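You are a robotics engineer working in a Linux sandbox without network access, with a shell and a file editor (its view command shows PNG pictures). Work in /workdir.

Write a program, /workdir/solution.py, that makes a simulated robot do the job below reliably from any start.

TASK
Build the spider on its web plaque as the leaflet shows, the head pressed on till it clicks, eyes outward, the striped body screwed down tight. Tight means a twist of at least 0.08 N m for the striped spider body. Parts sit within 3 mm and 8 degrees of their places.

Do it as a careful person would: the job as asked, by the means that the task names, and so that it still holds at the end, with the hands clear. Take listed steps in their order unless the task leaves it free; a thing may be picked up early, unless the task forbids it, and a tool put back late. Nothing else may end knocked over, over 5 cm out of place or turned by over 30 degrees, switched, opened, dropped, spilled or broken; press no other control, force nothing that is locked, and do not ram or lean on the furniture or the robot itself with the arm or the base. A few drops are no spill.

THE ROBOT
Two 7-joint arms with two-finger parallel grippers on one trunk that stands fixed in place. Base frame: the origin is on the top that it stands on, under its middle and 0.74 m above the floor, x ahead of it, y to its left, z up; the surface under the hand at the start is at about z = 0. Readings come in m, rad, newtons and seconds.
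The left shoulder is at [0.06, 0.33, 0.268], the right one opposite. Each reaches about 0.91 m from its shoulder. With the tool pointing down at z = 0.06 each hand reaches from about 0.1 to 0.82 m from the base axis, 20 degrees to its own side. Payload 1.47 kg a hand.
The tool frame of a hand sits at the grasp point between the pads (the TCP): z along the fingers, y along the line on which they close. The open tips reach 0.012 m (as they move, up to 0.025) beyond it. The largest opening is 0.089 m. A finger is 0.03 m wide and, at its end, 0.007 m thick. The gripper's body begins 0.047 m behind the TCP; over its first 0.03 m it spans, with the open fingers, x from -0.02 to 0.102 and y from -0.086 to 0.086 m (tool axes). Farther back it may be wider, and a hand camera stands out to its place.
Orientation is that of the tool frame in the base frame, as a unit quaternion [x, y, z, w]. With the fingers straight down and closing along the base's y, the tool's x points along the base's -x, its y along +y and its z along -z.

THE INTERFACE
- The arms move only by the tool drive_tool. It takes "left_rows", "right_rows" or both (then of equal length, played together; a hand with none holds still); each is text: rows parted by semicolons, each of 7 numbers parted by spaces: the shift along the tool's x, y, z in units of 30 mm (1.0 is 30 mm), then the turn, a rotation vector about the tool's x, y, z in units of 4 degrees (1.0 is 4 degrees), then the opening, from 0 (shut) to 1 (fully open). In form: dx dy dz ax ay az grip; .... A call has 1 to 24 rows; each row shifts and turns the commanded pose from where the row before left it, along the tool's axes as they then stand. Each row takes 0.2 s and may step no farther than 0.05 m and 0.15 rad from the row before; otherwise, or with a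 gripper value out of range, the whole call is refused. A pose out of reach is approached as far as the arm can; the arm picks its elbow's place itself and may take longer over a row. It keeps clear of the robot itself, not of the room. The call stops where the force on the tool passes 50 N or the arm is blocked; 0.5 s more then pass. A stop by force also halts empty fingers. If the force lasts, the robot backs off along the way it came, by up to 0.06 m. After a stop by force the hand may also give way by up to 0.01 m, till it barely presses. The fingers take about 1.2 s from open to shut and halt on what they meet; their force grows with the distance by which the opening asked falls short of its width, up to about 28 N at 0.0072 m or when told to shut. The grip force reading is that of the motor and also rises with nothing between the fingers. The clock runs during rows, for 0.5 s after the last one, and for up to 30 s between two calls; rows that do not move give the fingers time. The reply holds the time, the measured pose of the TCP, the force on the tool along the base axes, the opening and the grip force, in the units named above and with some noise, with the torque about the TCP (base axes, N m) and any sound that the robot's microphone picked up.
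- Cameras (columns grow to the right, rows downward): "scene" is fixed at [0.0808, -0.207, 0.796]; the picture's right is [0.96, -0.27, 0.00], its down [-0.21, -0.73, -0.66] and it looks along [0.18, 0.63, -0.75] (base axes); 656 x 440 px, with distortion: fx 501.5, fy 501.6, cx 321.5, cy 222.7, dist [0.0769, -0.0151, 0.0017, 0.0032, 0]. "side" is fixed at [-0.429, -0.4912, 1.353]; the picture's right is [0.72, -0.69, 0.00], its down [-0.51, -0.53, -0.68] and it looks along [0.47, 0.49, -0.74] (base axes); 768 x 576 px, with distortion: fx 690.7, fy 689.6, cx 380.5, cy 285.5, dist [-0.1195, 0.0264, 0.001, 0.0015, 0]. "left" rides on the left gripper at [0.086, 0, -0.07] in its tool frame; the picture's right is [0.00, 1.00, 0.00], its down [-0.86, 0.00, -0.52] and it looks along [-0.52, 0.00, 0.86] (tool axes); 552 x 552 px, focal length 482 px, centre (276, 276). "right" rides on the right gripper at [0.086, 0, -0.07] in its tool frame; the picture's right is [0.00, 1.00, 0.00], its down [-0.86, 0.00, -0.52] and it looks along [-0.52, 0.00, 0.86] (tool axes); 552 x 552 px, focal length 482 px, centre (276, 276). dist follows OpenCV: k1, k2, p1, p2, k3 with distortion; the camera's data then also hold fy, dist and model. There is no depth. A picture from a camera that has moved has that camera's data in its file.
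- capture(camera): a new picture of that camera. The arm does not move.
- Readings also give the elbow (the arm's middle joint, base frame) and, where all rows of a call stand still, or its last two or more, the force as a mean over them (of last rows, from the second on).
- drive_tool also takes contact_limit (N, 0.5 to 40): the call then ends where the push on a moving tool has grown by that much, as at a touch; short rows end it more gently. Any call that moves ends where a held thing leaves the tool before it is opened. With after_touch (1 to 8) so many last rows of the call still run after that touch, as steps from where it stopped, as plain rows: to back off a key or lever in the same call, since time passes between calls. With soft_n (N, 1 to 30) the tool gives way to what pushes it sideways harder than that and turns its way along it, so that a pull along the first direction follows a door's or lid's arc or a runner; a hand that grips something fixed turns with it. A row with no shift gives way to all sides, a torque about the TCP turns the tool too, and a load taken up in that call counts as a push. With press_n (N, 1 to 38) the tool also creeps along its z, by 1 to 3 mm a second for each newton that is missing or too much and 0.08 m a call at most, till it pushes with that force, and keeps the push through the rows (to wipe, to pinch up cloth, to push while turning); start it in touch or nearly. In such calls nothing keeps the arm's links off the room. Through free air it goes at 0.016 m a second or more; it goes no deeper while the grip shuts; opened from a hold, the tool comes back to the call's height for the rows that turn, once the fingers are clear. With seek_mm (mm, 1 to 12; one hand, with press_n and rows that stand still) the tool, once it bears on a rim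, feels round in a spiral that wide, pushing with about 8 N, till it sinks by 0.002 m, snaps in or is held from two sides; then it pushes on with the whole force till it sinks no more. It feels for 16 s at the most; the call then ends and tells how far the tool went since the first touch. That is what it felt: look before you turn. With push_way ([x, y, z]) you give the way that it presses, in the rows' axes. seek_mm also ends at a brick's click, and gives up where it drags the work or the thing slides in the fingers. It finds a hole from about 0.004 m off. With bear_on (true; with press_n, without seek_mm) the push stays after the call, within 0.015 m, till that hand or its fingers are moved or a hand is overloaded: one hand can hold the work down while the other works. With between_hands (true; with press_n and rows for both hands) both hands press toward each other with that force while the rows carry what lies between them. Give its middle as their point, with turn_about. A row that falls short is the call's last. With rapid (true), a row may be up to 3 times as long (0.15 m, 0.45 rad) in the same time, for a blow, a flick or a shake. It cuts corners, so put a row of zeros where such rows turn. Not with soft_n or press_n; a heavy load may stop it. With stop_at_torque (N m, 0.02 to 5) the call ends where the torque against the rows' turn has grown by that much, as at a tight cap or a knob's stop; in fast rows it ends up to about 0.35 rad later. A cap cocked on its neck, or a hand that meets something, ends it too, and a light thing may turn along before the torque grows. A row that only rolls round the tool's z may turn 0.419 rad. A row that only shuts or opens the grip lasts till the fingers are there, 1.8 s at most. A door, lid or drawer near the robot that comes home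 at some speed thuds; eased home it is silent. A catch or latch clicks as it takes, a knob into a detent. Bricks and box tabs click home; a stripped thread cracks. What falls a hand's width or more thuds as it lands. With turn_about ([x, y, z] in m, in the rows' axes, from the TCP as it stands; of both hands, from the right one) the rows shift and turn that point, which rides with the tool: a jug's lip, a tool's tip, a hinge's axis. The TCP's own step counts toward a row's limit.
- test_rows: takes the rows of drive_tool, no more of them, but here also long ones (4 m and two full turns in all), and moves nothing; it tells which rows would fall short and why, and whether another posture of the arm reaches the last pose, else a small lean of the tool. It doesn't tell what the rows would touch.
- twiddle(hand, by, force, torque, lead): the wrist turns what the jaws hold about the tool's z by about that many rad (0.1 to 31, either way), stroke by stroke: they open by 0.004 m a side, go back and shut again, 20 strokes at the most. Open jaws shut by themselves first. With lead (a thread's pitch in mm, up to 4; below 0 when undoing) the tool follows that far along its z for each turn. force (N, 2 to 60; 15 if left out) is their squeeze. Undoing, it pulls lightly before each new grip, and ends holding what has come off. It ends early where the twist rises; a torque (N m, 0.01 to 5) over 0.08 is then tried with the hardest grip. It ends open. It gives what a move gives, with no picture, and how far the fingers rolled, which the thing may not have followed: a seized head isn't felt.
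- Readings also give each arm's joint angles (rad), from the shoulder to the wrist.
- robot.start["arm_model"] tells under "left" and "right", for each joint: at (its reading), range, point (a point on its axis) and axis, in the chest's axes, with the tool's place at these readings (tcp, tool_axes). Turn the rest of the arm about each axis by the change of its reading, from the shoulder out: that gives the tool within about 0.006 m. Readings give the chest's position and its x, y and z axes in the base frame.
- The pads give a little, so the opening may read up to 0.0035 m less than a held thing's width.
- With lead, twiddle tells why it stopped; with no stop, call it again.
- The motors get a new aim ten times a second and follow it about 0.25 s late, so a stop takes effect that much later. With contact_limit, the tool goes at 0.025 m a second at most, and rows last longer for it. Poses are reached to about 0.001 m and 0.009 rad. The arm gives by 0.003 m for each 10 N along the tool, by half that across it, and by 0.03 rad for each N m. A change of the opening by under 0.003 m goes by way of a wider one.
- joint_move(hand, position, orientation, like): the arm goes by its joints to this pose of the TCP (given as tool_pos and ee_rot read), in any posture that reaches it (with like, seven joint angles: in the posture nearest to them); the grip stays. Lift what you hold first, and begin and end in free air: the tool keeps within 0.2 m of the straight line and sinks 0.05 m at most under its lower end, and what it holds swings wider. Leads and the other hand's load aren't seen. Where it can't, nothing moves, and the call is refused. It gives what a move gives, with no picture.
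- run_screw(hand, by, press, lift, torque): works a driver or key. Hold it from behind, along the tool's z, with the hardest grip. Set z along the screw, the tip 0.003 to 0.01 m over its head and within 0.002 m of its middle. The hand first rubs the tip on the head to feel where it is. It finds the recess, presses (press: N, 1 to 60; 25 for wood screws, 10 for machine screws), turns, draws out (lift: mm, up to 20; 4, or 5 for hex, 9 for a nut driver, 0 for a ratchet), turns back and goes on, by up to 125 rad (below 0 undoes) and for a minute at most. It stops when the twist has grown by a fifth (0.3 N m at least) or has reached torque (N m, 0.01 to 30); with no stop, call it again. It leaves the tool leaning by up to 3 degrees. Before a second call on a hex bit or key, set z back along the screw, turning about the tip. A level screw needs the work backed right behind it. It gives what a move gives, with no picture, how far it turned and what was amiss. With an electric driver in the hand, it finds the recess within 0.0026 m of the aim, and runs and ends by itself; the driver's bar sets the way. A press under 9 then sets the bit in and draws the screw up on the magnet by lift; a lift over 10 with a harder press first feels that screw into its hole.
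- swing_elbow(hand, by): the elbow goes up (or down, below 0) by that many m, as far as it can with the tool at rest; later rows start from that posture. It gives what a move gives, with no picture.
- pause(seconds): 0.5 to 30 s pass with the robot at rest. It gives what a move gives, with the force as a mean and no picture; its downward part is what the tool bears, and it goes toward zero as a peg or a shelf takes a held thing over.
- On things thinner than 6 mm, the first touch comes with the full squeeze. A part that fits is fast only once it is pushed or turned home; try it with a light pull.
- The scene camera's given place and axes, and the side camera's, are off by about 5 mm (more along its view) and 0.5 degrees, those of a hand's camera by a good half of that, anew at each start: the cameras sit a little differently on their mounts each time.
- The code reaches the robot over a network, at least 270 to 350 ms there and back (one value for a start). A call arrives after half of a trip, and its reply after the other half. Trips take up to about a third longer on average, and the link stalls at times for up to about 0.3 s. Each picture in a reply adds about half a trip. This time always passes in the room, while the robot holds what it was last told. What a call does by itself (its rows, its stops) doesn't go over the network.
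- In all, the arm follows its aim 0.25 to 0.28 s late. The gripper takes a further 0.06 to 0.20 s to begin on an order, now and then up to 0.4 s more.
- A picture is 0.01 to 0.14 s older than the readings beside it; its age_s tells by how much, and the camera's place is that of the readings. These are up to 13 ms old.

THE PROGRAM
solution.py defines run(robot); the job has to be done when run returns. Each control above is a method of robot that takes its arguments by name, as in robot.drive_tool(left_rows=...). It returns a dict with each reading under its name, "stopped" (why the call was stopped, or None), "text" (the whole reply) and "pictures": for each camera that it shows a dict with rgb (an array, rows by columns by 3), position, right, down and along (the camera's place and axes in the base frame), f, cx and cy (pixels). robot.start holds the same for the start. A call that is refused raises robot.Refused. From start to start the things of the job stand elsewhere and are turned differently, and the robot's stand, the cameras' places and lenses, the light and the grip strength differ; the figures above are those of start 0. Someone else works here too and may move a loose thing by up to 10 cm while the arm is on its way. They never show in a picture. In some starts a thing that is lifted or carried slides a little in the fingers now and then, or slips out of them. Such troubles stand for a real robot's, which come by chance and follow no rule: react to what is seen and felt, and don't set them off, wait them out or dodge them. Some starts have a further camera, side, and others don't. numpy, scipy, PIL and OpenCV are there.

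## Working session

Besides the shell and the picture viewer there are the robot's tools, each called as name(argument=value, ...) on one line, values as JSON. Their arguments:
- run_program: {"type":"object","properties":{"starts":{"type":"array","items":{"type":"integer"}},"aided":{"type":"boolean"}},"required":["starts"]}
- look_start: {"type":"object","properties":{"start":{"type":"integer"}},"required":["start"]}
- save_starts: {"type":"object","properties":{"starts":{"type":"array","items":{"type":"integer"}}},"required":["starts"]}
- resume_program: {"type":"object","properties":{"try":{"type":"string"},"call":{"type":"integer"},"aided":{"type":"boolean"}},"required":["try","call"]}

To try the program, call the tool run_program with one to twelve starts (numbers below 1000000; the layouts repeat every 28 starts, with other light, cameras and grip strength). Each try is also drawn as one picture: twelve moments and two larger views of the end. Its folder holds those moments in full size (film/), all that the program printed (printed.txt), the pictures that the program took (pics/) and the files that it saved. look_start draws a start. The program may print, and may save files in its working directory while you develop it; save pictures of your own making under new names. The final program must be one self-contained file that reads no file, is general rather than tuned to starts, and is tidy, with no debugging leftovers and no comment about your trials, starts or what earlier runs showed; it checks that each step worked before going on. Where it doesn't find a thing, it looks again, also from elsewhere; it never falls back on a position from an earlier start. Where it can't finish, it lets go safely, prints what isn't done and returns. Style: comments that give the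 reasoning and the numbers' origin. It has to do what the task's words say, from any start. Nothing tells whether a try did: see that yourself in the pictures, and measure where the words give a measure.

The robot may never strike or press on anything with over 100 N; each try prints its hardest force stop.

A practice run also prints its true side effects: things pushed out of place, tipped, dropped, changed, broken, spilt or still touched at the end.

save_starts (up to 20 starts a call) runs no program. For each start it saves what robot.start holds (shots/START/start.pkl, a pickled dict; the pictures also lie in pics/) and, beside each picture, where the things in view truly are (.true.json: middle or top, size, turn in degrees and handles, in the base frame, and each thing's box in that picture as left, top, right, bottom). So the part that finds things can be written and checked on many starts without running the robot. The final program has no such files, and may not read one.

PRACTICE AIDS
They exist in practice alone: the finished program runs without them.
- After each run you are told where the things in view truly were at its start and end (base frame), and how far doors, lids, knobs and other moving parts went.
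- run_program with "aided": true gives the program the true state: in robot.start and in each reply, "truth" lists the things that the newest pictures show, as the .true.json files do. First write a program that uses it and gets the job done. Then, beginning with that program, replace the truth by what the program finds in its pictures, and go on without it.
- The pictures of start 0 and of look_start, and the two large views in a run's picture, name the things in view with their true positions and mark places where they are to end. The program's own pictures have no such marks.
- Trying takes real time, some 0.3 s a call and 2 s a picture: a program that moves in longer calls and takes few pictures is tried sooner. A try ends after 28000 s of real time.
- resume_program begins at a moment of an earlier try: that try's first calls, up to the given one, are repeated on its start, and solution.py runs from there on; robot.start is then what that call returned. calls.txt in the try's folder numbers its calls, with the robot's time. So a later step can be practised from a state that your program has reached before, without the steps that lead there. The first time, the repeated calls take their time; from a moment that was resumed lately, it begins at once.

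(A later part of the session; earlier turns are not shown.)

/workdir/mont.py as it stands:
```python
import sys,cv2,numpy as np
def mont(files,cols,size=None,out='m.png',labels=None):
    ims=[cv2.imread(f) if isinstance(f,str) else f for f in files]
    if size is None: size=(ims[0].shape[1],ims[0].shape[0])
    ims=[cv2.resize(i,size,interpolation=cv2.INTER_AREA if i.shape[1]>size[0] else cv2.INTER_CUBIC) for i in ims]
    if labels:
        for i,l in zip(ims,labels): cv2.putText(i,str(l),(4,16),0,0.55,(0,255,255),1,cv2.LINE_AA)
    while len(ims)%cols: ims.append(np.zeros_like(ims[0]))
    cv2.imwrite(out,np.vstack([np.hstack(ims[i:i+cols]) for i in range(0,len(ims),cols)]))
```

run_program(starts=[99,85,86,89,92,101,77,78,79,80,81,83])

```text
start 99: the program ran to its end; ended at 765 s after 360 calls; force stops 0; side effects: none; picture: runs/031_start99/film.png
truly, at the start (base frame, m): web plaque middle [0.274, 0.263, 0.02], turned -94.0 degrees; long spider leg middle [0.08, 0.157, 0.021], turned -159.0 degrees; long spider leg middle [0.33, 0.491, 0.023], turned 98.0 degrees; long spider leg middle [0.07, 0.418, 0.021], turned -18.0 degrees; long spider leg middle [0.422, 0.492, 0.021], turned 88.0 degrees; short spider leg middle [0.247, -0.012, 0.019], turned 12.0 degrees; short spider leg middle [0.496, 0.037, 0.019], turned -26.0 degrees; short spider leg middle [0.331, -0.032, 0.019], turned -127.0 degrees; short spider leg middle [0.076, 0.221, 0.019], turned -38.0 degrees; spider head middle [0.414, 0.308, 0.014], turned -26.0 degrees; striped spider body middle [0.401, 0.111, 0.021], turned -131.0 degrees; long leg holder middle [0.255, 0.486, 0.007], turned 88.0 degrees; short leg holder middle [0.24, 0.086, 0.007], turned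 -90.0 degrees; spider leaflet middle [0.565, 0.319, 0.133], turned -91.0 degrees; flat skeleton foot middle [0.36, -0.12, 0.006], turned -93.0 degrees; shin bone middle [0.28, -0.12, 0.006], turned -76.0 degrees
truly, at the end (base frame, m): web plaque middle [0.268, 0.262, 0.02], turned -95.0 degrees; long spider leg middle [0.311, 0.231, 0.029], turned -35.0 degrees; long spider leg middle [0.226, 0.229, 0.029], turned -143.0 degrees; long spider leg middle [0.316, 0.284, 0.029], turned 25.0 degrees; long spider leg middle [0.231, 0.3, 0.029], turned 135.0 degrees; short spider leg middle [0.29, 0.303, 0.027], turned 62.0 degrees; short spider leg middle [0.262, 0.308, 0.027], turned 97.0 degrees; short spider leg middle [0.283, 0.218, 0.027], turned -71.0 degrees; short spider leg middle [0.252, 0.216, 0.03], turned -108.0 degrees; spider head middle [0.22, 0.266, 0.022], turned -95.0 degrees; striped spider body middle [0.268, 0.262, 0.051], turned -106.0 degrees; short leg holder middle [0.24, 0.086, 0.007], turned -90.0 degrees; long leg holder middle [0.255, 0.486, 0.007], turned 88.0 degrees; spider leaflet middle [0.565, 0.319, 0.133], turned -91.0 degrees; coffin plaque middle [0.29, -0.31, 0.01], turned -90.0 degrees; forearm bone middle [0.195, -0.12, 0.006], turned -77.0 degrees
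The spider is built and its body is tight.

start 85: the program ran to its end; ended at 805 s after 353 calls; force stops 0; side effects: none; picture: runs/031_start85/film.png
truly, at the start (base frame, m): web plaque middle [0.396, 0.267, 0.02], turned -92.0 degrees; long spider leg middle [0.131, 0.203, 0.021], turned -123.0 degrees; long spider leg middle [0.221, 0.254, 0.021], turned 21.0 degrees; long spider leg middle [0.195, 0.525, 0.021], turned -23.0 degrees; long spider leg middle [0.315, 0.501, 0.023], turned 165.0 degrees; short spider leg middle [0.156, 0.017, 0.019], turned -48.0 degrees; short spider leg middle [0.195, 0.189, 0.019], turned 67.0 degrees; short spider leg middle [0.367, -0.033, 0.019], turned -63.0 degrees; short spider leg middle [0.257, 0.354, 0.019], turned -177.0 degrees; spider head middle [0.158, 0.384, 0.014], turned 40.0 degrees; striped spider body middle [0.413, 0.072, 0.021], turned 84.0 degrees; long leg holder middle [0.373, 0.453, 0.007], turned 57.0 degrees; flat skeleton foot middle [0.41, -0.12, 0.006], turned -93.0 degrees; shin bone middle [0.33, -0.12, 0.006], turned -76.0 degrees; upper arm bone middle [0.41, -0.175, 0.006], turned -97.0 degrees; short leg holder middle [0.29, 0.086, 0.007], turned -90.0 degrees
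truly, at the end (base frame, m): web plaque middle [0.398, 0.267, 0.02], turned -93.0 degrees; long spider leg middle [0.443, 0.238, 0.029], turned -32.0 degrees; long spider leg middle [0.358, 0.234, 0.029], turned -140.0 degrees; long spider leg middle [0.446, 0.292, 0.029], turned 27.0 degrees; long spider leg middle [0.361, 0.305, 0.029], turned 134.0 degrees; short spider leg middle [0.419, 0.309, 0.027], turned 64.0 degrees; short spider leg middle [0.415, 0.225, 0.027], turned -69.0 degrees; short spider leg middle [0.391, 0.313, 0.027], turned 99.0 degrees; short spider leg middle [0.387, 0.222, 0.027], turned -105.0 degrees; spider head middle [0.35, 0.27, 0.022], turned -93.0 degrees; striped spider body middle [0.398, 0.267, 0.051], turned 171.0 degrees; spider leaflet middle [0.615, 0.29, 0.133], turned -88.0 degrees; long leg holder middle [0.373, 0.453, 0.007], turned 57.0 degrees; short leg holder middle [0.29, 0.086, 0.007], turned -90.0 degrees; coffin plaque middle [0.34, -0.31, 0.01], turned -90.0 degrees; flat skeleton hand middle [0.33, -0.175, 0.006], turned -96.0 degrees
The spider is built and its body is tight.

start 86: the program ran to its end; ended at 757 s after 338 calls; force stops 0; side effects: none; picture: runs/031_start86/film.png
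truly, at the start (base frame, m): web plaque middle [0.323, 0.295, 0.02], turned -87.0 degrees; long spider leg middle [0.324, 0.504, 0.023], turned 99.0 degrees; long spider leg middle [0.283, 0.59, 0.021], turned -9.0 degrees; long spider leg middle [0.123, 0.512, 0.021], turned -92.0 degrees; long spider leg middle [0.435, 0.542, 0.021], turned 132.0 degrees; short spider leg middle [0.254, 0.007, 0.019], turned -15.0 degrees; short spider leg middle [0.177, 0.263, 0.019], turned 153.0 degrees; short spider leg middle [0.433, 0.14, 0.019], turned -159.0 degrees; short spider leg middle [0.457, 0.388, 0.019], turned 60.0 degrees; spider head middle [0.157, 0.422, 0.014], turned -51.0 degrees; striped spider body middle [0.443, 0.032, 0.021], turned -83.0 degrees; spider leaflet middle [0.604, 0.376, 0.133], turned -94.0 degrees; long leg holder middle [0.312, 0.459, 0.007], turned 90.0 degrees; flat skeleton foot middle [0.41, -0.07, 0.006], turned -93.0 degrees; upper arm bone middle [0.41, -0.125, 0.006], turned -97.0 degrees; shin bone middle [0.33, -0.07, 0.006], turned -76.0 degrees
truly, at the end (base frame, m): web plaque middle [0.326, 0.29, 0.02], turned -87.0 degrees; long spider leg middle [0.289, 0.253, 0.029], turned -135.0 degrees; long spider leg middle [0.371, 0.319, 0.029], turned 32.0 degrees; long spider leg middle [0.373, 0.266, 0.029], turned -28.0 degrees; long spider leg middle [0.286, 0.324, 0.029], turned 139.0 degrees; short spider leg middle [0.343, 0.334, 0.027], turned 68.0 degrees; short spider leg middle [0.319, 0.245, 0.027], turned -99.0 degrees; short spider leg middle [0.347, 0.249, 0.027], turned -64.0 degrees; short spider leg middle [0.315, 0.336, 0.027], turned 104.0 degrees; spider head middle [0.278, 0.288, 0.022], turned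 -88.0 degrees; striped spider body middle [0.326, 0.29, 0.051], turned 10.0 degrees; short leg holder middle [0.29, 0.136, 0.007], turned -90.0 degrees; long leg holder middle [0.312, 0.459, 0.007], turned 90.0 degrees; spider leaflet middle [0.604, 0.376, 0.133], turned -94.0 degrees; coffin plaque middle [0.34, -0.26, 0.01], turned -90.0 degrees; shin bone middle [0.33, -0.07, 0.006], turned -76.0 degrees
The spider is built and its body is tight.

start 89: the program ran to its end; ended at 734 s after 315 calls; force stops 0; side effects: none; picture: runs/031_start89/film.png
truly, at the start (base frame, m): web plaque middle [0.213, 0.188, 0.02], turned 3.0 degrees; long spider leg middle [0.276, 0.329, 0.023], turned -122.0 degrees; long spider leg middle [0.346, 0.469, 0.021], turned -173.0 degrees; long spider leg middle [0.173, 0.469, 0.021], turned 132.0 degrees; long spider leg middle [0.469, 0.403, 0.021], turned -23.0 degrees; short spider leg middle [0.271, -0.11, 0.019], turned 92.0 degrees; short spider leg middle [0.391, -0.092, 0.019], turned -52.0 degrees; short spider leg middle [0.19, -0.022, 0.019], turned 174.0 degrees; short spider leg middle [0.386, 0.152, 0.019], turned 10.0 degrees; spider head middle [0.363, 0.231, 0.014], turned -168.0 degrees; striped spider body middle [0.408, -0.001, 0.021], turned -9.0 degrees; long leg holder middle [0.221, 0.363, 0.007], turned 95.0 degrees; short leg holder middle [0.29, 0.036, 0.007], turned -90.0 degrees; spider leaflet middle [0.625, 0.251, 0.133], turned -90.0 degrees; flat skeleton foot middle [0.41, -0.17, 0.006], turned -93.0 degrees; shin bone middle [0.33, -0.17, 0.006], turned -76.0 degrees
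truly, at the end (base frame, m): web plaque middle [0.196, 0.187, 0.02], turned 4.0 degrees; long spider leg middle [0.235, 0.151, 0.029], turned -44.0 degrees; long spider leg middle [0.164, 0.145, 0.029], turned -128.0 degrees; long spider leg middle [0.22, 0.234, 0.029], turned 63.0 degrees; long spider leg middle [0.166, 0.231, 0.029], turned 125.0 degrees; short spider leg middle [0.152, 0.174, 0.027], turned -163.0 degrees; short spider leg middle [0.153, 0.203, 0.027], turned 160.0 degrees; short spider leg middle [0.242, 0.181, 0.027], turned -7.0 degrees; short spider leg middle [0.238, 0.209, 0.027], turned 28.0 degrees; spider head middle [0.2, 0.139, 0.022], turned 5.0 degrees; striped spider body middle [0.196, 0.187, 0.051], turned 85.0 degrees; long leg holder middle [0.221, 0.363, 0.007], turned 95.0 degrees; short leg holder middle [0.29, 0.036, 0.007], turned -90.0 degrees; coffin plaque middle [0.34, -0.36, 0.01], turned -90.0 degrees; flat skeleton hand middle [0.33, -0.225, 0.006], turned -96.0 degrees; thigh bone middle [0.245, -0.225, 0.006], turned -103.0 degrees
The spider is built and its body is tight.

start 92: the program ran to its end; ended at 774 s after 335 calls; force stops 0; side effects: none; picture: runs/031_start92/film.png
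truly, at the start (base frame, m): web plaque middle [0.32, 0.502, 0.02], turned -93.0 degrees; long spider leg middle [0.163, 0.57, 0.021], turned 7.0 degrees; long spider leg middle [0.411, 0.786, 0.021], turned 170.0 degrees; long spider leg middle [0.447, 0.384, 0.021], turned -98.0 degrees; long spider leg middle [0.058, 0.631, 0.021], turned -23.0 degrees; short spider leg middle [0.145, 0.476, 0.019], turned 143.0 degrees; short spider leg middle [0.461, 0.624, 0.019], turned 145.0 degrees; short spider leg middle [0.457, 0.251, 0.019], turned 175.0 degrees; short spider leg middle [0.061, 0.507, 0.019], turned 85.0 degrees; spider head middle [0.463, 0.565, 0.014], turned -73.0 degrees; striped spider body middle [0.358, 0.198, 0.021], turned -167.0 degrees; upper arm bone middle [0.41, 0.075, 0.006], turned -97.0 degrees; flat skeleton foot middle [0.41, 0.13, 0.006], turned -93.0 degrees; skeleton leaflet middle [0.609, -0.11, 0.133], turned -90.0 degrees; flat skeleton hand middle [0.33, 0.075, 0.006], turned -96.0 degrees; shin bone middle [0.33, 0.13, 0.006], turned -76.0 degrees
truly, at the end (base frame, m): web plaque middle [0.324, 0.504, 0.02], turned -94.0 degrees; long spider leg middle [0.283, 0.471, 0.029], turned -142.0 degrees; long spider leg middle [0.372, 0.527, 0.029], turned 26.0 degrees; long spider leg middle [0.369, 0.474, 0.029], turned -34.0 degrees; long spider leg middle [0.288, 0.542, 0.029], turned 134.0 degrees; short spider leg middle [0.312, 0.46, 0.027], turned -106.0 degrees; short spider leg middle [0.341, 0.46, 0.027], turned -70.0 degrees; short spider leg middle [0.318, 0.55, 0.027], turned 98.0 degrees; short spider leg middle [0.346, 0.545, 0.027], turned 62.0 degrees; spider head middle [0.277, 0.507, 0.022], turned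 -94.0 degrees; striped spider body middle [0.324, 0.504, 0.051], turned -81.0 degrees; short leg holder middle [0.29, 0.336, 0.007], turned -90.0 degrees; long leg holder middle [0.29, 0.684, 0.007], turned 90.0 degrees; spider leaflet middle [0.607, 0.546, 0.133], turned -89.0 degrees; shin bone middle [0.33, 0.13, 0.006], turned -76.0 degrees; flat skeleton foot middle [0.41, 0.13, 0.006], turned -93.0 degrees
The spider is built and its body is tight.

start 101: the program ran to its end; ended at 618 s after 279 calls; force stops 0; side effects: none; picture: runs/031_start101/film.png
truly, at the start (base frame, m): web plaque middle [0.227, 0.502, 0.02], turned -90.0 degrees; long spider leg middle [0.374, 0.519, 0.021], turned 62.0 degrees; long spider leg middle [0.374, 0.755, 0.021], turned 27.0 degrees; long spider leg middle [0.209, 0.757, 0.023], turned 94.0 degrees; long spider leg middle [0.091, 0.555, 0.021], turned -96.0 degrees; short spider leg middle [0.326, 0.355, 0.019], turned -151.0 degrees; short spider leg middle [0.032, 0.518, 0.019], turned 162.0 degrees; short spider leg middle [0.037, 0.625, 0.019], turned 133.0 degrees; short spider leg middle [0.322, 0.192, 0.019], turned -148.0 degrees; spider head middle [0.374, 0.686, 0.014], turned 108.0 degrees; striped spider body middle [0.364, 0.439, 0.021], turned 91.0 degrees; skeleton leaflet middle [0.509, -0.11, 0.133], turned -90.0 degrees; upper arm bone middle [0.31, 0.075, 0.006], turned -97.0 degrees; flat skeleton foot middle [0.31, 0.13, 0.006], turned -93.0 degrees; long leg holder middle [0.176, 0.729, 0.007], turned 84.0 degrees; coffin plaque middle [0.24, -0.06, 0.01], turned -90.0 degrees
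truly, at the end (base frame, m): web plaque middle [0.229, 0.504, 0.02], turned -91.0 degrees; long spider leg middle [0.189, 0.469, 0.029], turned -139.0 degrees; long spider leg middle [0.275, 0.53, 0.029], turned 29.0 degrees; long spider leg middle [0.19, 0.54, 0.029], turned 138.0 degrees; long spider leg middle [0.275, 0.477, 0.029], turned -31.0 degrees; short spider leg middle [0.248, 0.461, 0.027], turned -66.0 degrees; short spider leg middle [0.219, 0.459, 0.027], turned -103.0 degrees; short spider leg middle [0.22, 0.55, 0.027], turned 101.0 degrees; short spider leg middle [0.249, 0.545, 0.027], turned 65.0 degrees; spider head middle [0.181, 0.504, 0.022], turned -91.0 degrees; striped spider body middle [0.229, 0.504, 0.051], turned 61.0 degrees; short leg holder middle [0.19, 0.336, 0.007], turned -90.0 degrees; spider leaflet middle [0.518, 0.537, 0.133], turned -90.0 degrees; long leg holder middle [0.176, 0.729, 0.007], turned 84.0 degrees; skeleton leaflet middle [0.509, -0.11, 0.133], turned -90.0 degrees; shin bone middle [0.23, 0.13, 0.006], turned -76.0 degrees
The spider is built and its body is tight.

start 77: the program ran to its end; ended at 733 s after 321 calls; force stops 0; side effects: none; picture: runs/031_start77/film.png
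truly, at the start (base frame, m): web plaque middle [0.33, 0.21, 0.02], turned -90.0 degrees; long spider leg middle [0.37, 0.391, 0.023], turned 77.0 degrees; long spider leg middle [0.47, 0.125, 0.021], turned 53.0 degrees; long spider leg middle [0.419, 0.47, 0.021], turned -26.0 degrees; long spider leg middle [0.193, 0.334, 0.021], turned -103.0 degrees; short spider leg middle [0.176, 0.184, 0.019], turned 96.0 degrees; short spider leg middle [0.11, 0.214, 0.019], turned 90.0 degrees; short spider leg middle [0.394, 0.061, 0.019], turned 150.0 degrees; short spider leg middle [0.149, 0.06, 0.019], turned -179.0 degrees; spider head middle [0.255, 0.459, 0.014], turned -144.0 degrees; striped spider body middle [0.427, -0.064, 0.021], turned 88.0 degrees; long leg holder middle [0.312, 0.368, 0.007], turned 85.0 degrees; short leg holder middle [0.29, 0.036, 0.007], turned -90.0 degrees; spider leaflet middle [0.617, 0.202, 0.133], turned -89.0 degrees; flat skeleton foot middle [0.41, -0.17, 0.006], turned -93.0 degrees; shin bone middle [0.33, -0.17, 0.006], turned -76.0 degrees
truly, at the end (base frame, m): web plaque middle [0.33, 0.21, 0.02], turned -90.0 degrees; long spider leg middle [0.291, 0.174, 0.029], turned -138.0 degrees; long spider leg middle [0.291, 0.245, 0.029], turned 138.0 degrees; long spider leg middle [0.377, 0.236, 0.029], turned 29.0 degrees; long spider leg middle [0.376, 0.183, 0.029], turned -30.0 degrees; short spider leg middle [0.321, 0.164, 0.027], turned -100.0 degrees; short spider leg middle [0.349, 0.252, 0.027], turned 66.0 degrees; short spider leg middle [0.35, 0.167, 0.027], turned -64.0 degrees; short spider leg middle [0.321, 0.255, 0.027], turned 102.0 degrees; spider head middle [0.282, 0.21, 0.022], turned -91.0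 degrees; striped spider body middle [0.33, 0.21, 0.051], turned 178.0 degrees; short leg holder middle [0.29, 0.036, 0.007], turned -90.0 degrees; long leg holder middle [0.312, 0.368, 0.007], turned 85.0 degrees; spider leaflet middle [0.617, 0.202, 0.133], turned -89.0 degrees; coffin plaque middle [0.34, -0.36, 0.01], turned -90.0 degrees; flat skeleton hand middle [0.33, -0.225, 0.006], turned -96.0 degrees
The spider is built and its body is tight.

start 78: the program ran to its end; ended at 740 s after 334 calls; force stops 0; side effects: none; picture: runs/031_start78/film.png
truly, at the start (base frame, m): web plaque middle [0.324, 0.201, 0.02], turned -89.0 degrees; long spider leg middle [0.427, 0.45, 0.021], turned 141.0 degrees; long spider leg middle [0.163, 0.141, 0.021], turned -124.0 degrees; long spider leg middle [0.175, 0.445, 0.021], turned 53.0 degrees; long spider leg middle [0.162, 0.268, 0.021], turned 51.0 degrees; short spider leg middle [0.448, 0.198, 0.019], turned 104.0 degrees; short spider leg middle [0.194, -0.014, 0.019], turned 86.0 degrees; short spider leg middle [0.501, -0.019, 0.019], turned 82.0 degrees; short spider leg middle [0.301, -0.01, 0.021], turned -139.0 degrees; spider head middle [0.41, 0.351, 0.014], turned -59.0 degrees; striped spider body middle [0.418, -0.008, 0.021], turned -143.0 degrees; flat skeleton foot middle [0.41, -0.17, 0.006], turned -93.0 degrees; spider leaflet middle [0.616, 0.249, 0.133], turned -90.0 degrees; long leg holder middle [0.29, 0.384, 0.007], turned 90.0 degrees; short leg holder middle [0.292, 0.043, 0.007], turned -90.0 degrees; upper arm bone middle [0.41, -0.225, 0.006], turned -97.0 degrees
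truly, at the end (base frame, m): web plaque middle [0.272, 0.184, 0.02], turned -53.0 degrees; long spider leg middle [0.219, 0.189, 0.029], turned 175.0 degrees; long spider leg middle [0.325, 0.19, 0.029], turned 7.0 degrees; long spider leg middle [0.293, 0.233, 0.029], turned 66.0 degrees; long spider leg middle [0.262, 0.132, 0.029], turned -100.0 degrees; short spider leg middle [0.237, 0.215, 0.027], turned 140.0 degrees; short spider leg middle [0.292, 0.142, 0.027], turned -65.0 degrees; short spider leg middle [0.262, 0.23, 0.027], turned 103.0 degrees; short spider leg middle [0.313, 0.161, 0.027], turned -29.0 degrees; spider head middle [0.234, 0.155, 0.022], turned -53.0 degrees; striped spider body middle [0.272, 0.184, 0.051], turned -17.0 degrees; short leg holder middle [0.292, 0.042, 0.007], turned -90.0 degrees; long leg holder middle [0.29, 0.384, 0.007], turned 90.0 degrees; coffin plaque middle [0.34, -0.36, 0.01], turned -90.0 degrees; flat skeleton hand middle [0.33, -0.225, 0.006], turned -96.0 degrees; thigh bone middle [0.245, -0.225, 0.006], turned -103.0 degrees
The spider is built and its body is tight.

start 79: the program ran to its end; ended at 735 s after 326 calls; force stops 0; side effects: none; picture: runs/031_start79/film.png
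truly, at the start (base frame, m): web plaque middle [0.328, 0.475, 0.02], turned 177.0 degrees; long spider leg middle [0.326, 0.703, 0.023], turned 73.0 degrees; long spider leg middle [0.131, 0.637, 0.021], turned -45.0 degrees; long spider leg middle [0.424, 0.698, 0.021], turned 140.0 degrees; long spider leg middle [0.17, 0.456, 0.021], turned -70.0 degrees; short spider leg middle [0.128, 0.541, 0.019], turned 92.0 degrees; short spider leg middle [0.465, 0.498, 0.019], turned 99.0 degrees; short spider leg middle [0.154, 0.25, 0.019], turned -2.0 degrees; short spider leg middle [0.262, 0.214, 0.019], turned 162.0 degrees; spider head middle [0.474, 0.632, 0.014], turned -142.0 degrees; striped spider body middle [0.419, 0.248, 0.021], turned -90.0 degrees; flat skeleton foot middle [0.41, 0.08, 0.006], turned -93.0 degrees; upper arm bone middle [0.41, 0.025, 0.006], turned -97.0 degrees; shin bone middle [0.33, 0.08, 0.006], turned -76.0 degrees; flat skeleton hand middle [0.33, 0.025, 0.006], turned -96.0 degrees; skeleton leaflet middle [0.609, -0.16, 0.133], turned -90.0 degrees
truly, at the end (base frame, m): web plaque middle [0.326, 0.471, 0.02], turned 179.0 degrees; long spider leg middle [0.299, 0.426, 0.029], turned -121.0 degrees; long spider leg middle [0.352, 0.425, 0.029], turned -61.0 degrees; long spider leg middle [0.363, 0.509, 0.029], turned 47.0 degrees; long spider leg middle [0.292, 0.511, 0.029], turned 131.0 degrees; short spider leg middle [0.284, 0.453, 0.027], turned -157.0 degrees; short spider leg middle [0.281, 0.481, 0.027], turned 168.0 degrees; short spider leg middle [0.372, 0.48, 0.027], turned 11.0 degrees; short spider leg middle [0.369, 0.451, 0.027], turned -25.0 degrees; spider head middle [0.327, 0.519, 0.022], turned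 179.0 degrees; striped spider body middle [0.326, 0.471, 0.051], turned -31.0 degrees; long leg holder middle [0.289, 0.632, 0.007], turned 90.0 degrees; short leg holder middle [0.29, 0.286, 0.007], turned -90.0 degrees; spider leaflet middle [0.614, 0.441, 0.133], turned -90.0 degrees; coffin plaque middle [0.34, -0.11, 0.01], turned -90.0 degrees; shin bone middle [0.33, 0.08, 0.006], turned -76.0 degrees
The spider is built and its body is tight.

start 80: the program ran to its end; ended at 707 s after 326 calls; force stops 0; side effects: none; picture: runs/031_start80/film.png
truly, at the start (base frame, m): web plaque middle [0.315, 0.313, 0.02], turned -110.0 degrees; long spider leg middle [0.161, 0.495, 0.021], turned -129.0 degrees; long spider leg middle [0.274, 0.546, 0.023], turned -99.0 degrees; long spider leg middle [0.315, 0.511, 0.023], turned -86.0 degrees; long spider leg middle [0.343, 0.592, 0.021], turned -172.0 degrees; short spider leg middle [0.436, 0.055, 0.019], turned -38.0 degrees; short spider leg middle [0.146, 0.24, 0.019], turned 125.0 degrees; short spider leg middle [0.116, 0.113, 0.019], turned -25.0 degrees; spider head middle [0.414, 0.485, 0.014], turned 64.0 degrees; striped spider body middle [0.303, 0.014, 0.021], turned -35.0 degrees; flat skeleton foot middle [0.41, -0.07, 0.006], turned -93.0 degrees; shin bone middle [0.33, -0.07, 0.006], turned -76.0 degrees; long leg holder middle [0.29, 0.484, 0.007], turned 90.0 degrees; short leg holder middle [0.29, 0.136, 0.007], turned -90.0 degrees; upper arm bone middle [0.41, -0.125, 0.006], turned -97.0 degrees; flat skeleton hand middle [0.33, -0.125, 0.006], turned -96.0 degrees
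truly, at the end (base frame, m): web plaque middle [0.312, 0.314, 0.02], turned -113.0 degrees; long spider leg middle [0.262, 0.296, 0.029], turned -160.0 degrees; long spider leg middle [0.289, 0.362, 0.029], turned 116.0 degrees; long spider leg middle [0.344, 0.272, 0.029], turned -53.0 degrees; long spider leg middle [0.365, 0.32, 0.029], turned 6.0 degrees; short spider leg middle [0.313, 0.267, 0.027], turned -88.0 degrees; short spider leg middle [0.321, 0.359, 0.027], turned 79.0 degrees; short spider leg middle [0.286, 0.276, 0.027], turned -125.0 degrees; short spider leg middle [0.346, 0.345, 0.027], turned 43.0 degrees; spider head middle [0.268, 0.332, 0.022], turned -113.0 degrees; striped spider body middle [0.312, 0.314, 0.051], turned 32.0 degrees; short leg holder middle [0.29, 0.136, 0.007], turned -90.0 degrees; long leg holder middle [0.29, 0.484, 0.007], turned 90.0 degrees; spider leaflet middle [0.606, 0.322, 0.133], turned -88.0 degrees; coffin plaque middle [0.34, -0.26, 0.01], turned -90.0 degrees; skeleton leaflet middle [0.609, -0.31, 0.133], turned -90.0 degrees
The spider is built and its body is tight.

start 81: the program ran to its end; ended at 744 s after 317 calls; force stops 0; side effects: none; picture: runs/031_start81/film.png
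truly, at the start (base frame, m): web plaque middle [0.319, 0.41, 0.02], turned -93.0 degrees; long spider leg middle [0.237, 0.559, 0.021], turned 138.0 degrees; long spider leg middle [0.154, 0.26, 0.021], turned 55.0 degrees; long spider leg middle [0.452, 0.667, 0.021], turned 21.0 degrees; long spider leg middle [0.359, 0.64, 0.023], turned 88.0 degrees; short spider leg middle [0.246, 0.238, 0.021], turned -156.0 degrees; short spider leg middle [0.177, 0.456, 0.019], turned 109.0 degrees; short spider leg middle [0.236, 0.119, 0.019], turned -89.0 degrees; short spider leg middle [0.447, 0.306, 0.019], turned 116.0 degrees; spider head middle [0.063, 0.544, 0.014], turned -72.0 degrees; striped spider body middle [0.438, 0.219, 0.021], turned 144.0 degrees; flat skeleton foot middle [0.41, 0.03, 0.006], turned -93.0 degrees; upper arm bone middle [0.41, -0.025, 0.006], turned -97.0 degrees; shin bone middle [0.33, 0.03, 0.006], turned -76.0 degrees; flat skeleton hand middle [0.33, -0.025, 0.006], turned -96.0 degrees; forearm bone middle [0.245, 0.03, 0.006], turned -77.0 degrees
truly, at the end (base frame, m): web plaque middle [0.312, 0.409, 0.02], turned -95.0 degrees; long spider leg middle [0.269, 0.378, 0.029], turned -143.0 degrees; long spider leg middle [0.355, 0.379, 0.029], turned -35.0 degrees; long spider leg middle [0.359, 0.432, 0.029], turned 25.0 degrees; long spider leg middle [0.275, 0.448, 0.029], turned 133.0 degrees; short spider leg middle [0.327, 0.366, 0.027], turned -70.0 degrees; short spider leg middle [0.299, 0.365, 0.027], turned -106.0 degrees; short spider leg middle [0.334, 0.45, 0.027], turned 61.0 degrees; short spider leg middle [0.306, 0.456, 0.027], turned 97.0 degrees; spider head middle [0.264, 0.413, 0.022], turned -95.0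 degrees; striped spider body middle [0.312, 0.409, 0.051], turned -161.0 degrees; short leg holder middle [0.311, 0.243, 0.007], turned -90.0 degrees; long leg holder middle [0.299, 0.591, 0.007], turned 93.0 degrees; spider leaflet middle [0.609, 0.413, 0.133], turned -90.0 degrees; coffin plaque middle [0.34, -0.16, 0.01], turned -90.0 degrees; shin bone middle [0.33, 0.03, 0.006], turned -76.0 degrees
The spider is built and its body is tight.

start 83: the program ran to its end; ended at 710 s after 312 calls; force stops 0; side effects: none; picture: runs/031_start83/film.png
truly, at the start (base frame, m): web plaque middle [0.33, 0.41, 0.02], turned -90.0 degrees; long spider leg middle [0.284, 0.678, 0.025], turned -12.0 degrees; long spider leg middle [0.456, 0.636, 0.021], turned 92.0 degrees; long spider leg middle [0.146, 0.638, 0.021], turned 103.0 degrees; long spider leg middle [0.375, 0.649, 0.023], turned 17.0 degrees; short spider leg middle [0.098, 0.531, 0.019], turned 164.0 degrees; short spider leg middle [0.231, 0.15, 0.019], turned 36.0 degrees; short spider leg middle [0.122, 0.432, 0.019], turned 91.0 degrees; short spider leg middle [0.201, 0.434, 0.019], turned -125.0 degrees; spider head middle [0.465, 0.399, 0.014], turned -41.0 degrees; striped spider body middle [0.419, 0.164, 0.021], turned 169.0 degrees; flat skeleton foot middle [0.41, 0.03, 0.006], turned -93.0 degrees; shin bone middle [0.33, 0.03, 0.006], turned -76.0 degrees; upper arm bone middle [0.41, -0.025, 0.006], turned -97.0 degrees; flat skeleton hand middle [0.33, -0.025, 0.006], turned -96.0 degrees; forearm bone middle [0.245, 0.03, 0.006], turned -77.0 degrees
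truly, at the end (base frame, m): web plaque middle [0.328, 0.411, 0.02], turned -92.0 degrees; long spider leg middle [0.375, 0.435, 0.029], turned 27.0 degrees; long spider leg middle [0.29, 0.448, 0.029], turned 136.0 degrees; long spider leg middle [0.373, 0.382, 0.029], turned -32.0 degrees; long spider leg middle [0.288, 0.377, 0.029], turned -140.0 degrees; short spider leg middle [0.349, 0.452, 0.027], turned 64.0 degrees; short spider leg middle [0.321, 0.457, 0.027], turned 100.0 degrees; short spider leg middle [0.346, 0.367, 0.027], turned -68.0 degrees; short spider leg middle [0.317, 0.366, 0.027], turned -104.0 degrees; spider head middle [0.28, 0.413, 0.022], turned -92.0 degrees; striped spider body middle [0.328, 0.411, 0.051], turned -133.0 degrees; short leg holder middle [0.29, 0.236, 0.007], turned -90.0 degrees; long leg holder middle [0.305, 0.637, 0.007], turned 72.0 degrees; spider leaflet middle [0.615, 0.409, 0.133], turned -91.0 degrees; coffin plaque middle [0.34, -0.16, 0.01], turned -90.0 degrees; skeleton leaflet middle [0.609, -0.21, 0.133], turned -90.0 degrees
The spider is built and its body is tight.
```

```bash
cd /workdir; for r in runs/031_*; do echo "== $r" $(grep -E "SETBACK|SLIPPED|refused|no route|other posture|straightened|locate False" $r/log.txt | sed 's/  */ /g; s/\[.*//' | cut -c1-60 | tr '\n' ';'); done; echo; grep -E "check|pushed|lowered|sought" runs/031_start99/log.txt | cut -c1-150
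```

```text
== runs/031_start101
== runs/031_start77 358 SLIPPED short ;
== runs/031_start78 206 SETBACK it does not go home; 228 ; 346 SLIPPED short ; 707 refused ; 721 other posture ;
== runs/031_start79 695 SLIPPED long ; 1106 SETBACK the plaque is not where it was; 1118 SETBACK the plaque is not where it was;
== runs/031_start80
== runs/031_start81 613 SETBACK it does not go home; 676 SETBACK it does not go home;
== runs/031_start83
== runs/031_start85 564 SLIPPED long ; 593 SLIPPED long ; 798 refused ;
== runs/031_start86
== runs/031_start89 1091 SETBACK there is no room to turn the hand;
== runs/031_start92
== runs/031_start99 253 refused ; 268 other posture ; 271 refused ; 706 SETBACK it does not go home;

  189 lowered 4.619 [ 0.5 -0.5  3. ]
  192 pushed -3.281 [-5.8 -1.7 20.4] True
  192 pushed -3.281 [-5.8 -1.7 20.4] True
  204 [13] check 0 [ 0.387 -0.002 -0.203  0.123 -1.14  -0.314] 0.965
  205 [15] check 0 [ 0.386 -0.002 -0.204  0.123 -1.14  -0.314] 0.965
  307 lowered 1.305 [ 0.8 -1.2 -0.6]
  310 pushed -0.595 [-0.7  1.5  3.1] False
  317 [24] check 1 [-0.006  0.18   0.354 -0.167  0.444 -0.198] 0.933
  373 lowered -0.764 [-1.  -0.7  4.1]
  377 pushed -1.064 [-1.2 -1.2  8.1] False
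  383 [31] check 2 [ 0.589  0.362 -0.743  0.426 -2.77   0.893] 0.764
  436 lowered -0.92 [-1.   0.5  1.5]
  439 pushed -1.22 [-1.3  2.   5.9] False
  444 [38] check 3 [ 0.07  -0.678  0.051  0.115  0.117 -0.781] 0.739
  489 lowered 0.477 [-1.  -0.2  4.2]
  493 pushed -0.023 [-0.6 -1.2  5.1] False
  500 [45] check 4 [ 0.598  0.398  0.031 -0.751 -4.294  0.132] 0.726
  556 lowered 1.515 [ 0.3 -0.1  0.5]
  559 pushed -0.085 [-3.4  1.1  7.6] False
  565 [52] check 5 [ 0.111  0.329 -0.39   0.351 -2.327  0.541] 0.884
  619 lowered 0.302 [-3.   1.   5.5]
  623 pushed 0.302 [-1.   0.3  4.7] False
  630 [59] check 6 [ 0.044 -0.194  0.839 -0.17  -1.544 -0.289] 0.86
  691 lowered 10.987 [0.2 0.3 2.4]
  702 sought 5.787 [-0.4 -0.6  1.4]
  706 pushed 5.387 [-2.1  1.8  5.9] False
  728 lowered 8.267 [-1.5  0.5  4.7]
  759 sought 3.067 [ 1.8 -2.7  3.8]
  765 pushed 2.967 [ 0.3 -2.4  7.1] False
  772 [69] check 7 [ 0.525  0.526 -0.022 -0.322 -0.663  0.673] 0.968
  913 lowered 0.15 [-1.4 -0.6  3.7]
  917 pushed 0.05 [-3.1 -0.3  5. ] False
  925 [82] check 8 [ 0.05  -0.372  0.909  0.03   0.099 -0.102] 0.907
  932 [86] check 0 [ 0.2   -0.076 -0.03   0.248 -0.205  0.197] 0.947
  932 [88] check 1 [-0.047  0.316 -0.559  0.523  1.019 -0.383] 0.88
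  933 [90] check 2 [-0.004  0.331 -0.052  0.293  0.928  0.134] 0.845
  933 [92] check 3 [-0.387 -0.594 -0.06  -0.179  0.608 -0.623] 0.696
  933 [94] check 4 [ 0.016  0.436 -0.141 -0.433 -0.016  0.379] 0.667
  933 [96] check 5 [-0.546  0.41  -0.377 -0.038  0.671  0.135] 0.956
  934 [98] check 6 [ 0.287 -0.034  0.102  0.063  0.449 -0.041] 0.771
  934 [100] check 7 [ 0.178  0.734  0.499 -0.084  0.703  0.928] 0.829
  935 [102] check 8 [-0.242 -0.3    0.302  0.175 -0.377 -0.141] 0.83
  985 lowered 4.822 [-1.3  0.4  4. ]
  989 pushed 4.822 [-3.6  1.   7. ] False
 1255 [119] check 0 [ 0.25   0.004 -0.194  0.293 -0.434 -0.519] 0.849
 1255 [121] check 1 [ 2.937 -1.484 -0.191  0.898 -0.15   0.574] 0.621
 1260 [123] check 1 [ 1.211 -0.711 -0.846  3.686  4.75  -0.615] 0.611
 1261 [125] check 2 [-0.147  0.357 -0.065  0.098  1.021  0.263] 0.925
 1261 [127] check 3 [ 0.26  -0.294  0.199  0.079  0.598 -0.667] 0.946
 1262 [129] check 4 [ 0.267  0.427  0.153 -0.057 -0.483  1.245] 0.787
 1262 [131] check 5 [-0.482  0.401 -0.203 -0.433  0.64   0.127] 0.863
 1263 [133] check 6 [ 0.111  0.052  0.041 -0.081  0.367 -0.003] 0.934
 1263 [135] check 7 [ 0.451  0.379 -0.056 -0.008  0.422  1.405] 0.91
 1264 [137] check 8 [ 0.551 -0.254  0.35   0.295  0.42   0.188] 0.882
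 1264 [139] check 9 [ 0.027  0.008  0.301 -0.583 -0.037  0.572] 0.882
```

```bash
cd /workdir && grep -E "track|locate|calibrated|SETBACK" runs/031_start78/log.txt | cut -c1-150 | head -50
```

```text
   34 [0] calibrated [-3.1  1.  -6.8  0.1  0.1 -0.6] [324.  201.3   0.    0.    0.    0.9] 0.178
  168 [9] track [-0.2 -0.5  0.5  0.   0.   0. ] 0.986
  174 [10] track [ 0.3 -0.1  0.  -0.  -0.  -0. ] 0.965
  206 SETBACK it does not go home
  217 [12] track [ 3.6 -0.1  0.8  0.   0.   1.1] 0.065
  228 [13] locate False
  238 [14] locate [275.5 179.3  -0.4  -0.   -0.1   8.5]
  248 [15] locate [275.7 179.7  -0.9  -0.   -0.    8.5]
  249 [16] track [-0.1 -0.   0.2 -0.  -0.  -0. ] 0.964
  266 [18] track [ 0.  -0.7  0.9  0.   0.   0.1] 0.977
  272 [19] track [-0.1 -0.1  0.2  0.   0.  -0. ] 0.994
  293 [20] track [ 0.9  0.1 -0.1 -0.   0.  -0.1] 0.981
  293 [22] track [-0.  0.  0.  0. -0. -0.] 0.981
  337 [27] track [ 0.4 -0.1 -0.3 -0.  -0.  -0. ] 0.985
  342 [28] track [ 0.2  0.1  0.3  0.   0.  -0. ] 0.978
  390 [34] track [-0.1  0.  -0.4  0.   0.   0. ] 0.936
  397 [36] track [ 0.   0.2 -0.1  0.1 -0.   0. ] 0.944
  434 [40] track [ 0.1 -0.3  0.3 -0.1 -0.  -0.1] 0.98
  439 [41] track [-0.1 -0.3  0.   0.   0.  -0. ] 0.976
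  455 [42] track [-0.2 -1.2  0.   0.  -0.  -0.1] 0.974
  494 [47] track [ 0.4  0.2 -0.1  0.  -0.  -0. ] 0.995
  499 [48] track [-0.3  0.1  0.3  0.   0.  -0. ] 0.973
  516 [49] track [ 0.2  0.  -0.2 -0.  -0.  -0. ] 0.986
  560 [54] track [-0.8  0.7 -0.1 -0.   0.   0. ] 0.975
  565 [55] track [ 0.  -0.1 -0.1  0.   0.   0. ] 0.975
  588 [56] track [-0.3  0.1 -0.1 -0.  -0.  -0. ] 0.967
  632 [61] track [ 0.6  0.1  0.3  0.  -0.  -0. ] 0.991
  637 [62] track [-0.1 -0.   0.1 -0.   0.   0. ] 0.968
  659 [63] track [ 2.  -1.  -0.2  0.  -0.   0.8] 0.981
  726 [68] track [-0.2 -0.4 -0.   0.  -0.  -0. ] 0.988
  731 [69] track [ 0.1  0.1  0.2  0.   0.  -0. ] 0.991
  752 [70] track [ 0.2  0.1 -0.  -0.  -0.   0. ] 0.996
  813 [75] track [ 0.7  0.2  0.  -0.  -0.   0. ] 0.982
  818 [76] track [-0.3 -0.2  0.2 -0.  -0.  -0. ] 0.973
  836 [77] track [-0.2  0.4 -0.1 -0.  -0.  -0. ] 0.988
  872 [82] track [-1.2 -0.5 -0.4 -0.  -0.   0. ] 0.948
  877 [83] track [ 0.1  0.4  0.3 -0.   0.  -0. ] 0.98
  905 [84] track [-0.2 -0.1 -0.2  0.   0.   0. ] 0.948
  937 [89] track [ 1.   0.1  0.3  0.  -0.  -0.1] 0.968
  943 [90] track [ 0.1 -0.1  0.2  0.  -0.  -0. ] 0.971
  963 [91] track [-0.3  0.2 -0.2  0.  -0.  -0. ] 0.974
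  967 [93] locate [272.4 179.9  -0.3  -0.    0.    9. ]
  969 [94] track [-0.  0.  0. -0.  0.  0.] 0.989
  969 [95] track [-0.  0.  0.  0. -0.  0.] 0.989
  969 [97] track [-0.  0.  0. -0. -0.  0.] 0.989
  970 [99] track [ 0. -0.  0.  0. -0. -0.] 0.989
  970 [101] track [-0. -0.  0.  0. -0.  0.] 0.989
  970 [103] track [-0.  0. -0. -0.  0. -0.] 0.989
  970 [105] track [ 0.  0.  0.  0. -0.  0.] 0.989
  971 [107] track [-0. -0. -0.  0.  0. -0.] 0.989
```

View /workdir/runs/031_start99/film.png

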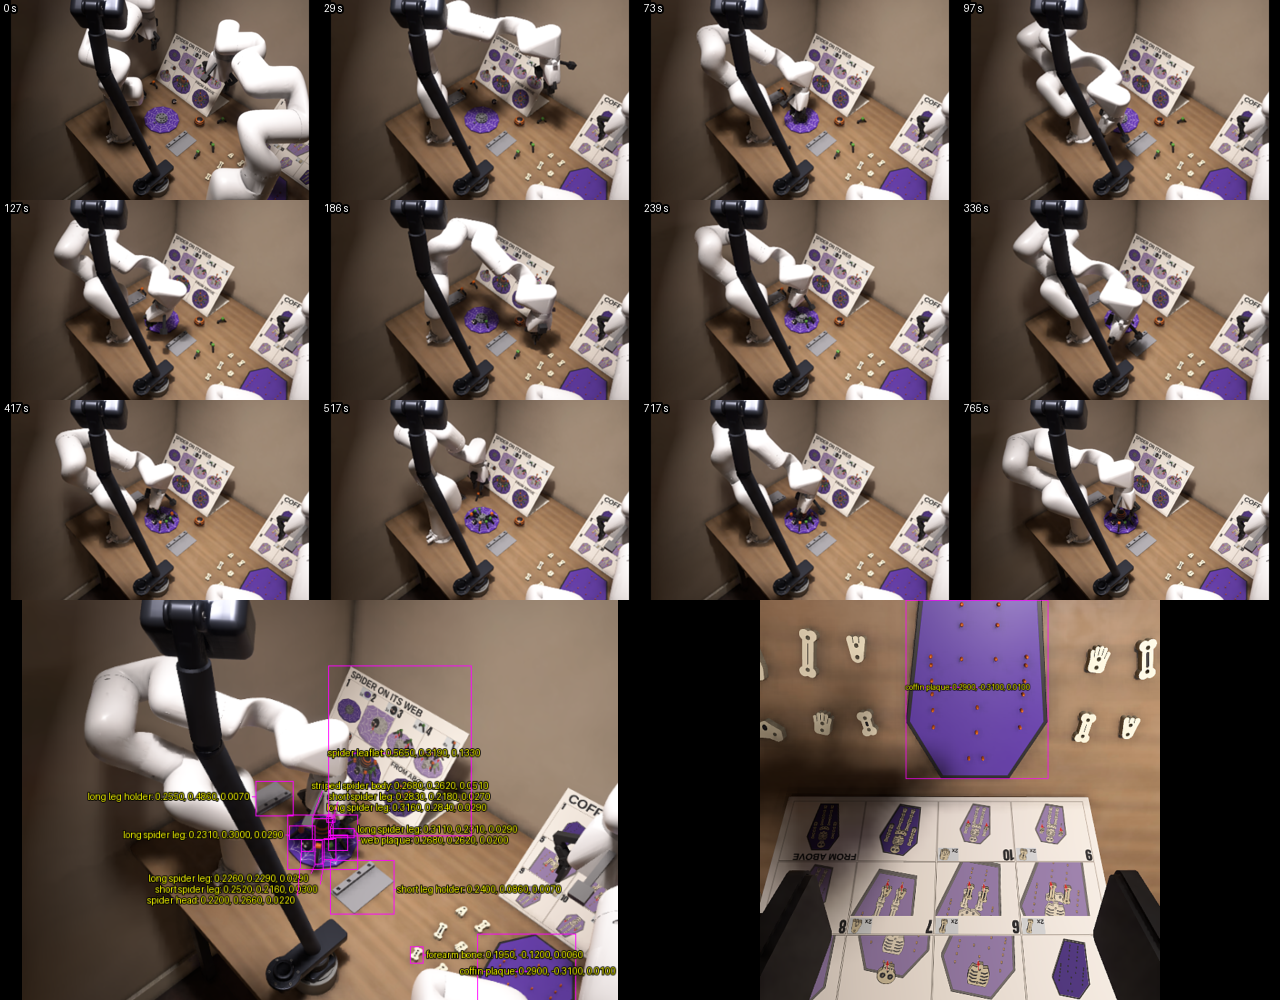

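```bash
cd /workdir && cat dev/rd.py; sed -n 935,1270p runs/031_start99/log.txt | cut -c1-170 | grep -vE "^ *[0-9]+ *$" | head -120; ls runs/031_start99/pics | tail -22
```

```text
from lay import *
import glob
from mont import mont
def items(run):
    out=[];f=open(f'runs/{run}/data.pkl','rb')
    while True:
        try: out.append(pickle.load(f))
        except EOFError: return out
def V(item):
    v=item[1]['view'];return View(v['picture'],v['gap'],v['correction'])
def crop(view,p,half=.06,size=260,overlay=None):
    c=view.project(np.asarray(p,float));h=half*scale_at(view,p);k=size/(2*h)
    M=np.array([[k,0,size/2-k*c[0]],[0,k,size/2-k*c[1]]])
    im=cv2.warpAffine(view.picture['rgb'],M,(size,size),flags=cv2.INTER_CUBIC);im=np.ascontiguousarray((255*(im[...,::-1]/255.)**.65).astype(np.uint8))
    for kind,T,col in overlay or ():
        for x in view.project(apply(T,SHAPES[kind].outline(view,T,1.5)[0])): cv2.circle(im,tuple((x*k+M[:,2]).round().astype(int)),0,col,-1)
    return im
def grid(ims,labels,path='pics/v1.png',cols=5):
    ims=[im.copy() for im in ims]
    for im,l in zip(ims,labels): cv2.putText(im,str(l),(3,14),0,.45,(0,255,255),1)
    while len(ims)%cols: ims.append(ims[0]*0)
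    cv2.imwrite(path,np.vstack([np.hstack(ims[i:i+cols]) for i in range(0,len(ims),cols)]))
320_left.json
320_left.png
329_left.json
329_left.png
333_left.json
333_left.png
341_left.json
341_left.png
351_left.json
351_left.png
360_left.json
360_left.png
369_left.json
369_left.png
378_left.json
378_left.png
388_left.json
388_left.png
407_left.json
407_left.png
409_left.json
409_left.png
```

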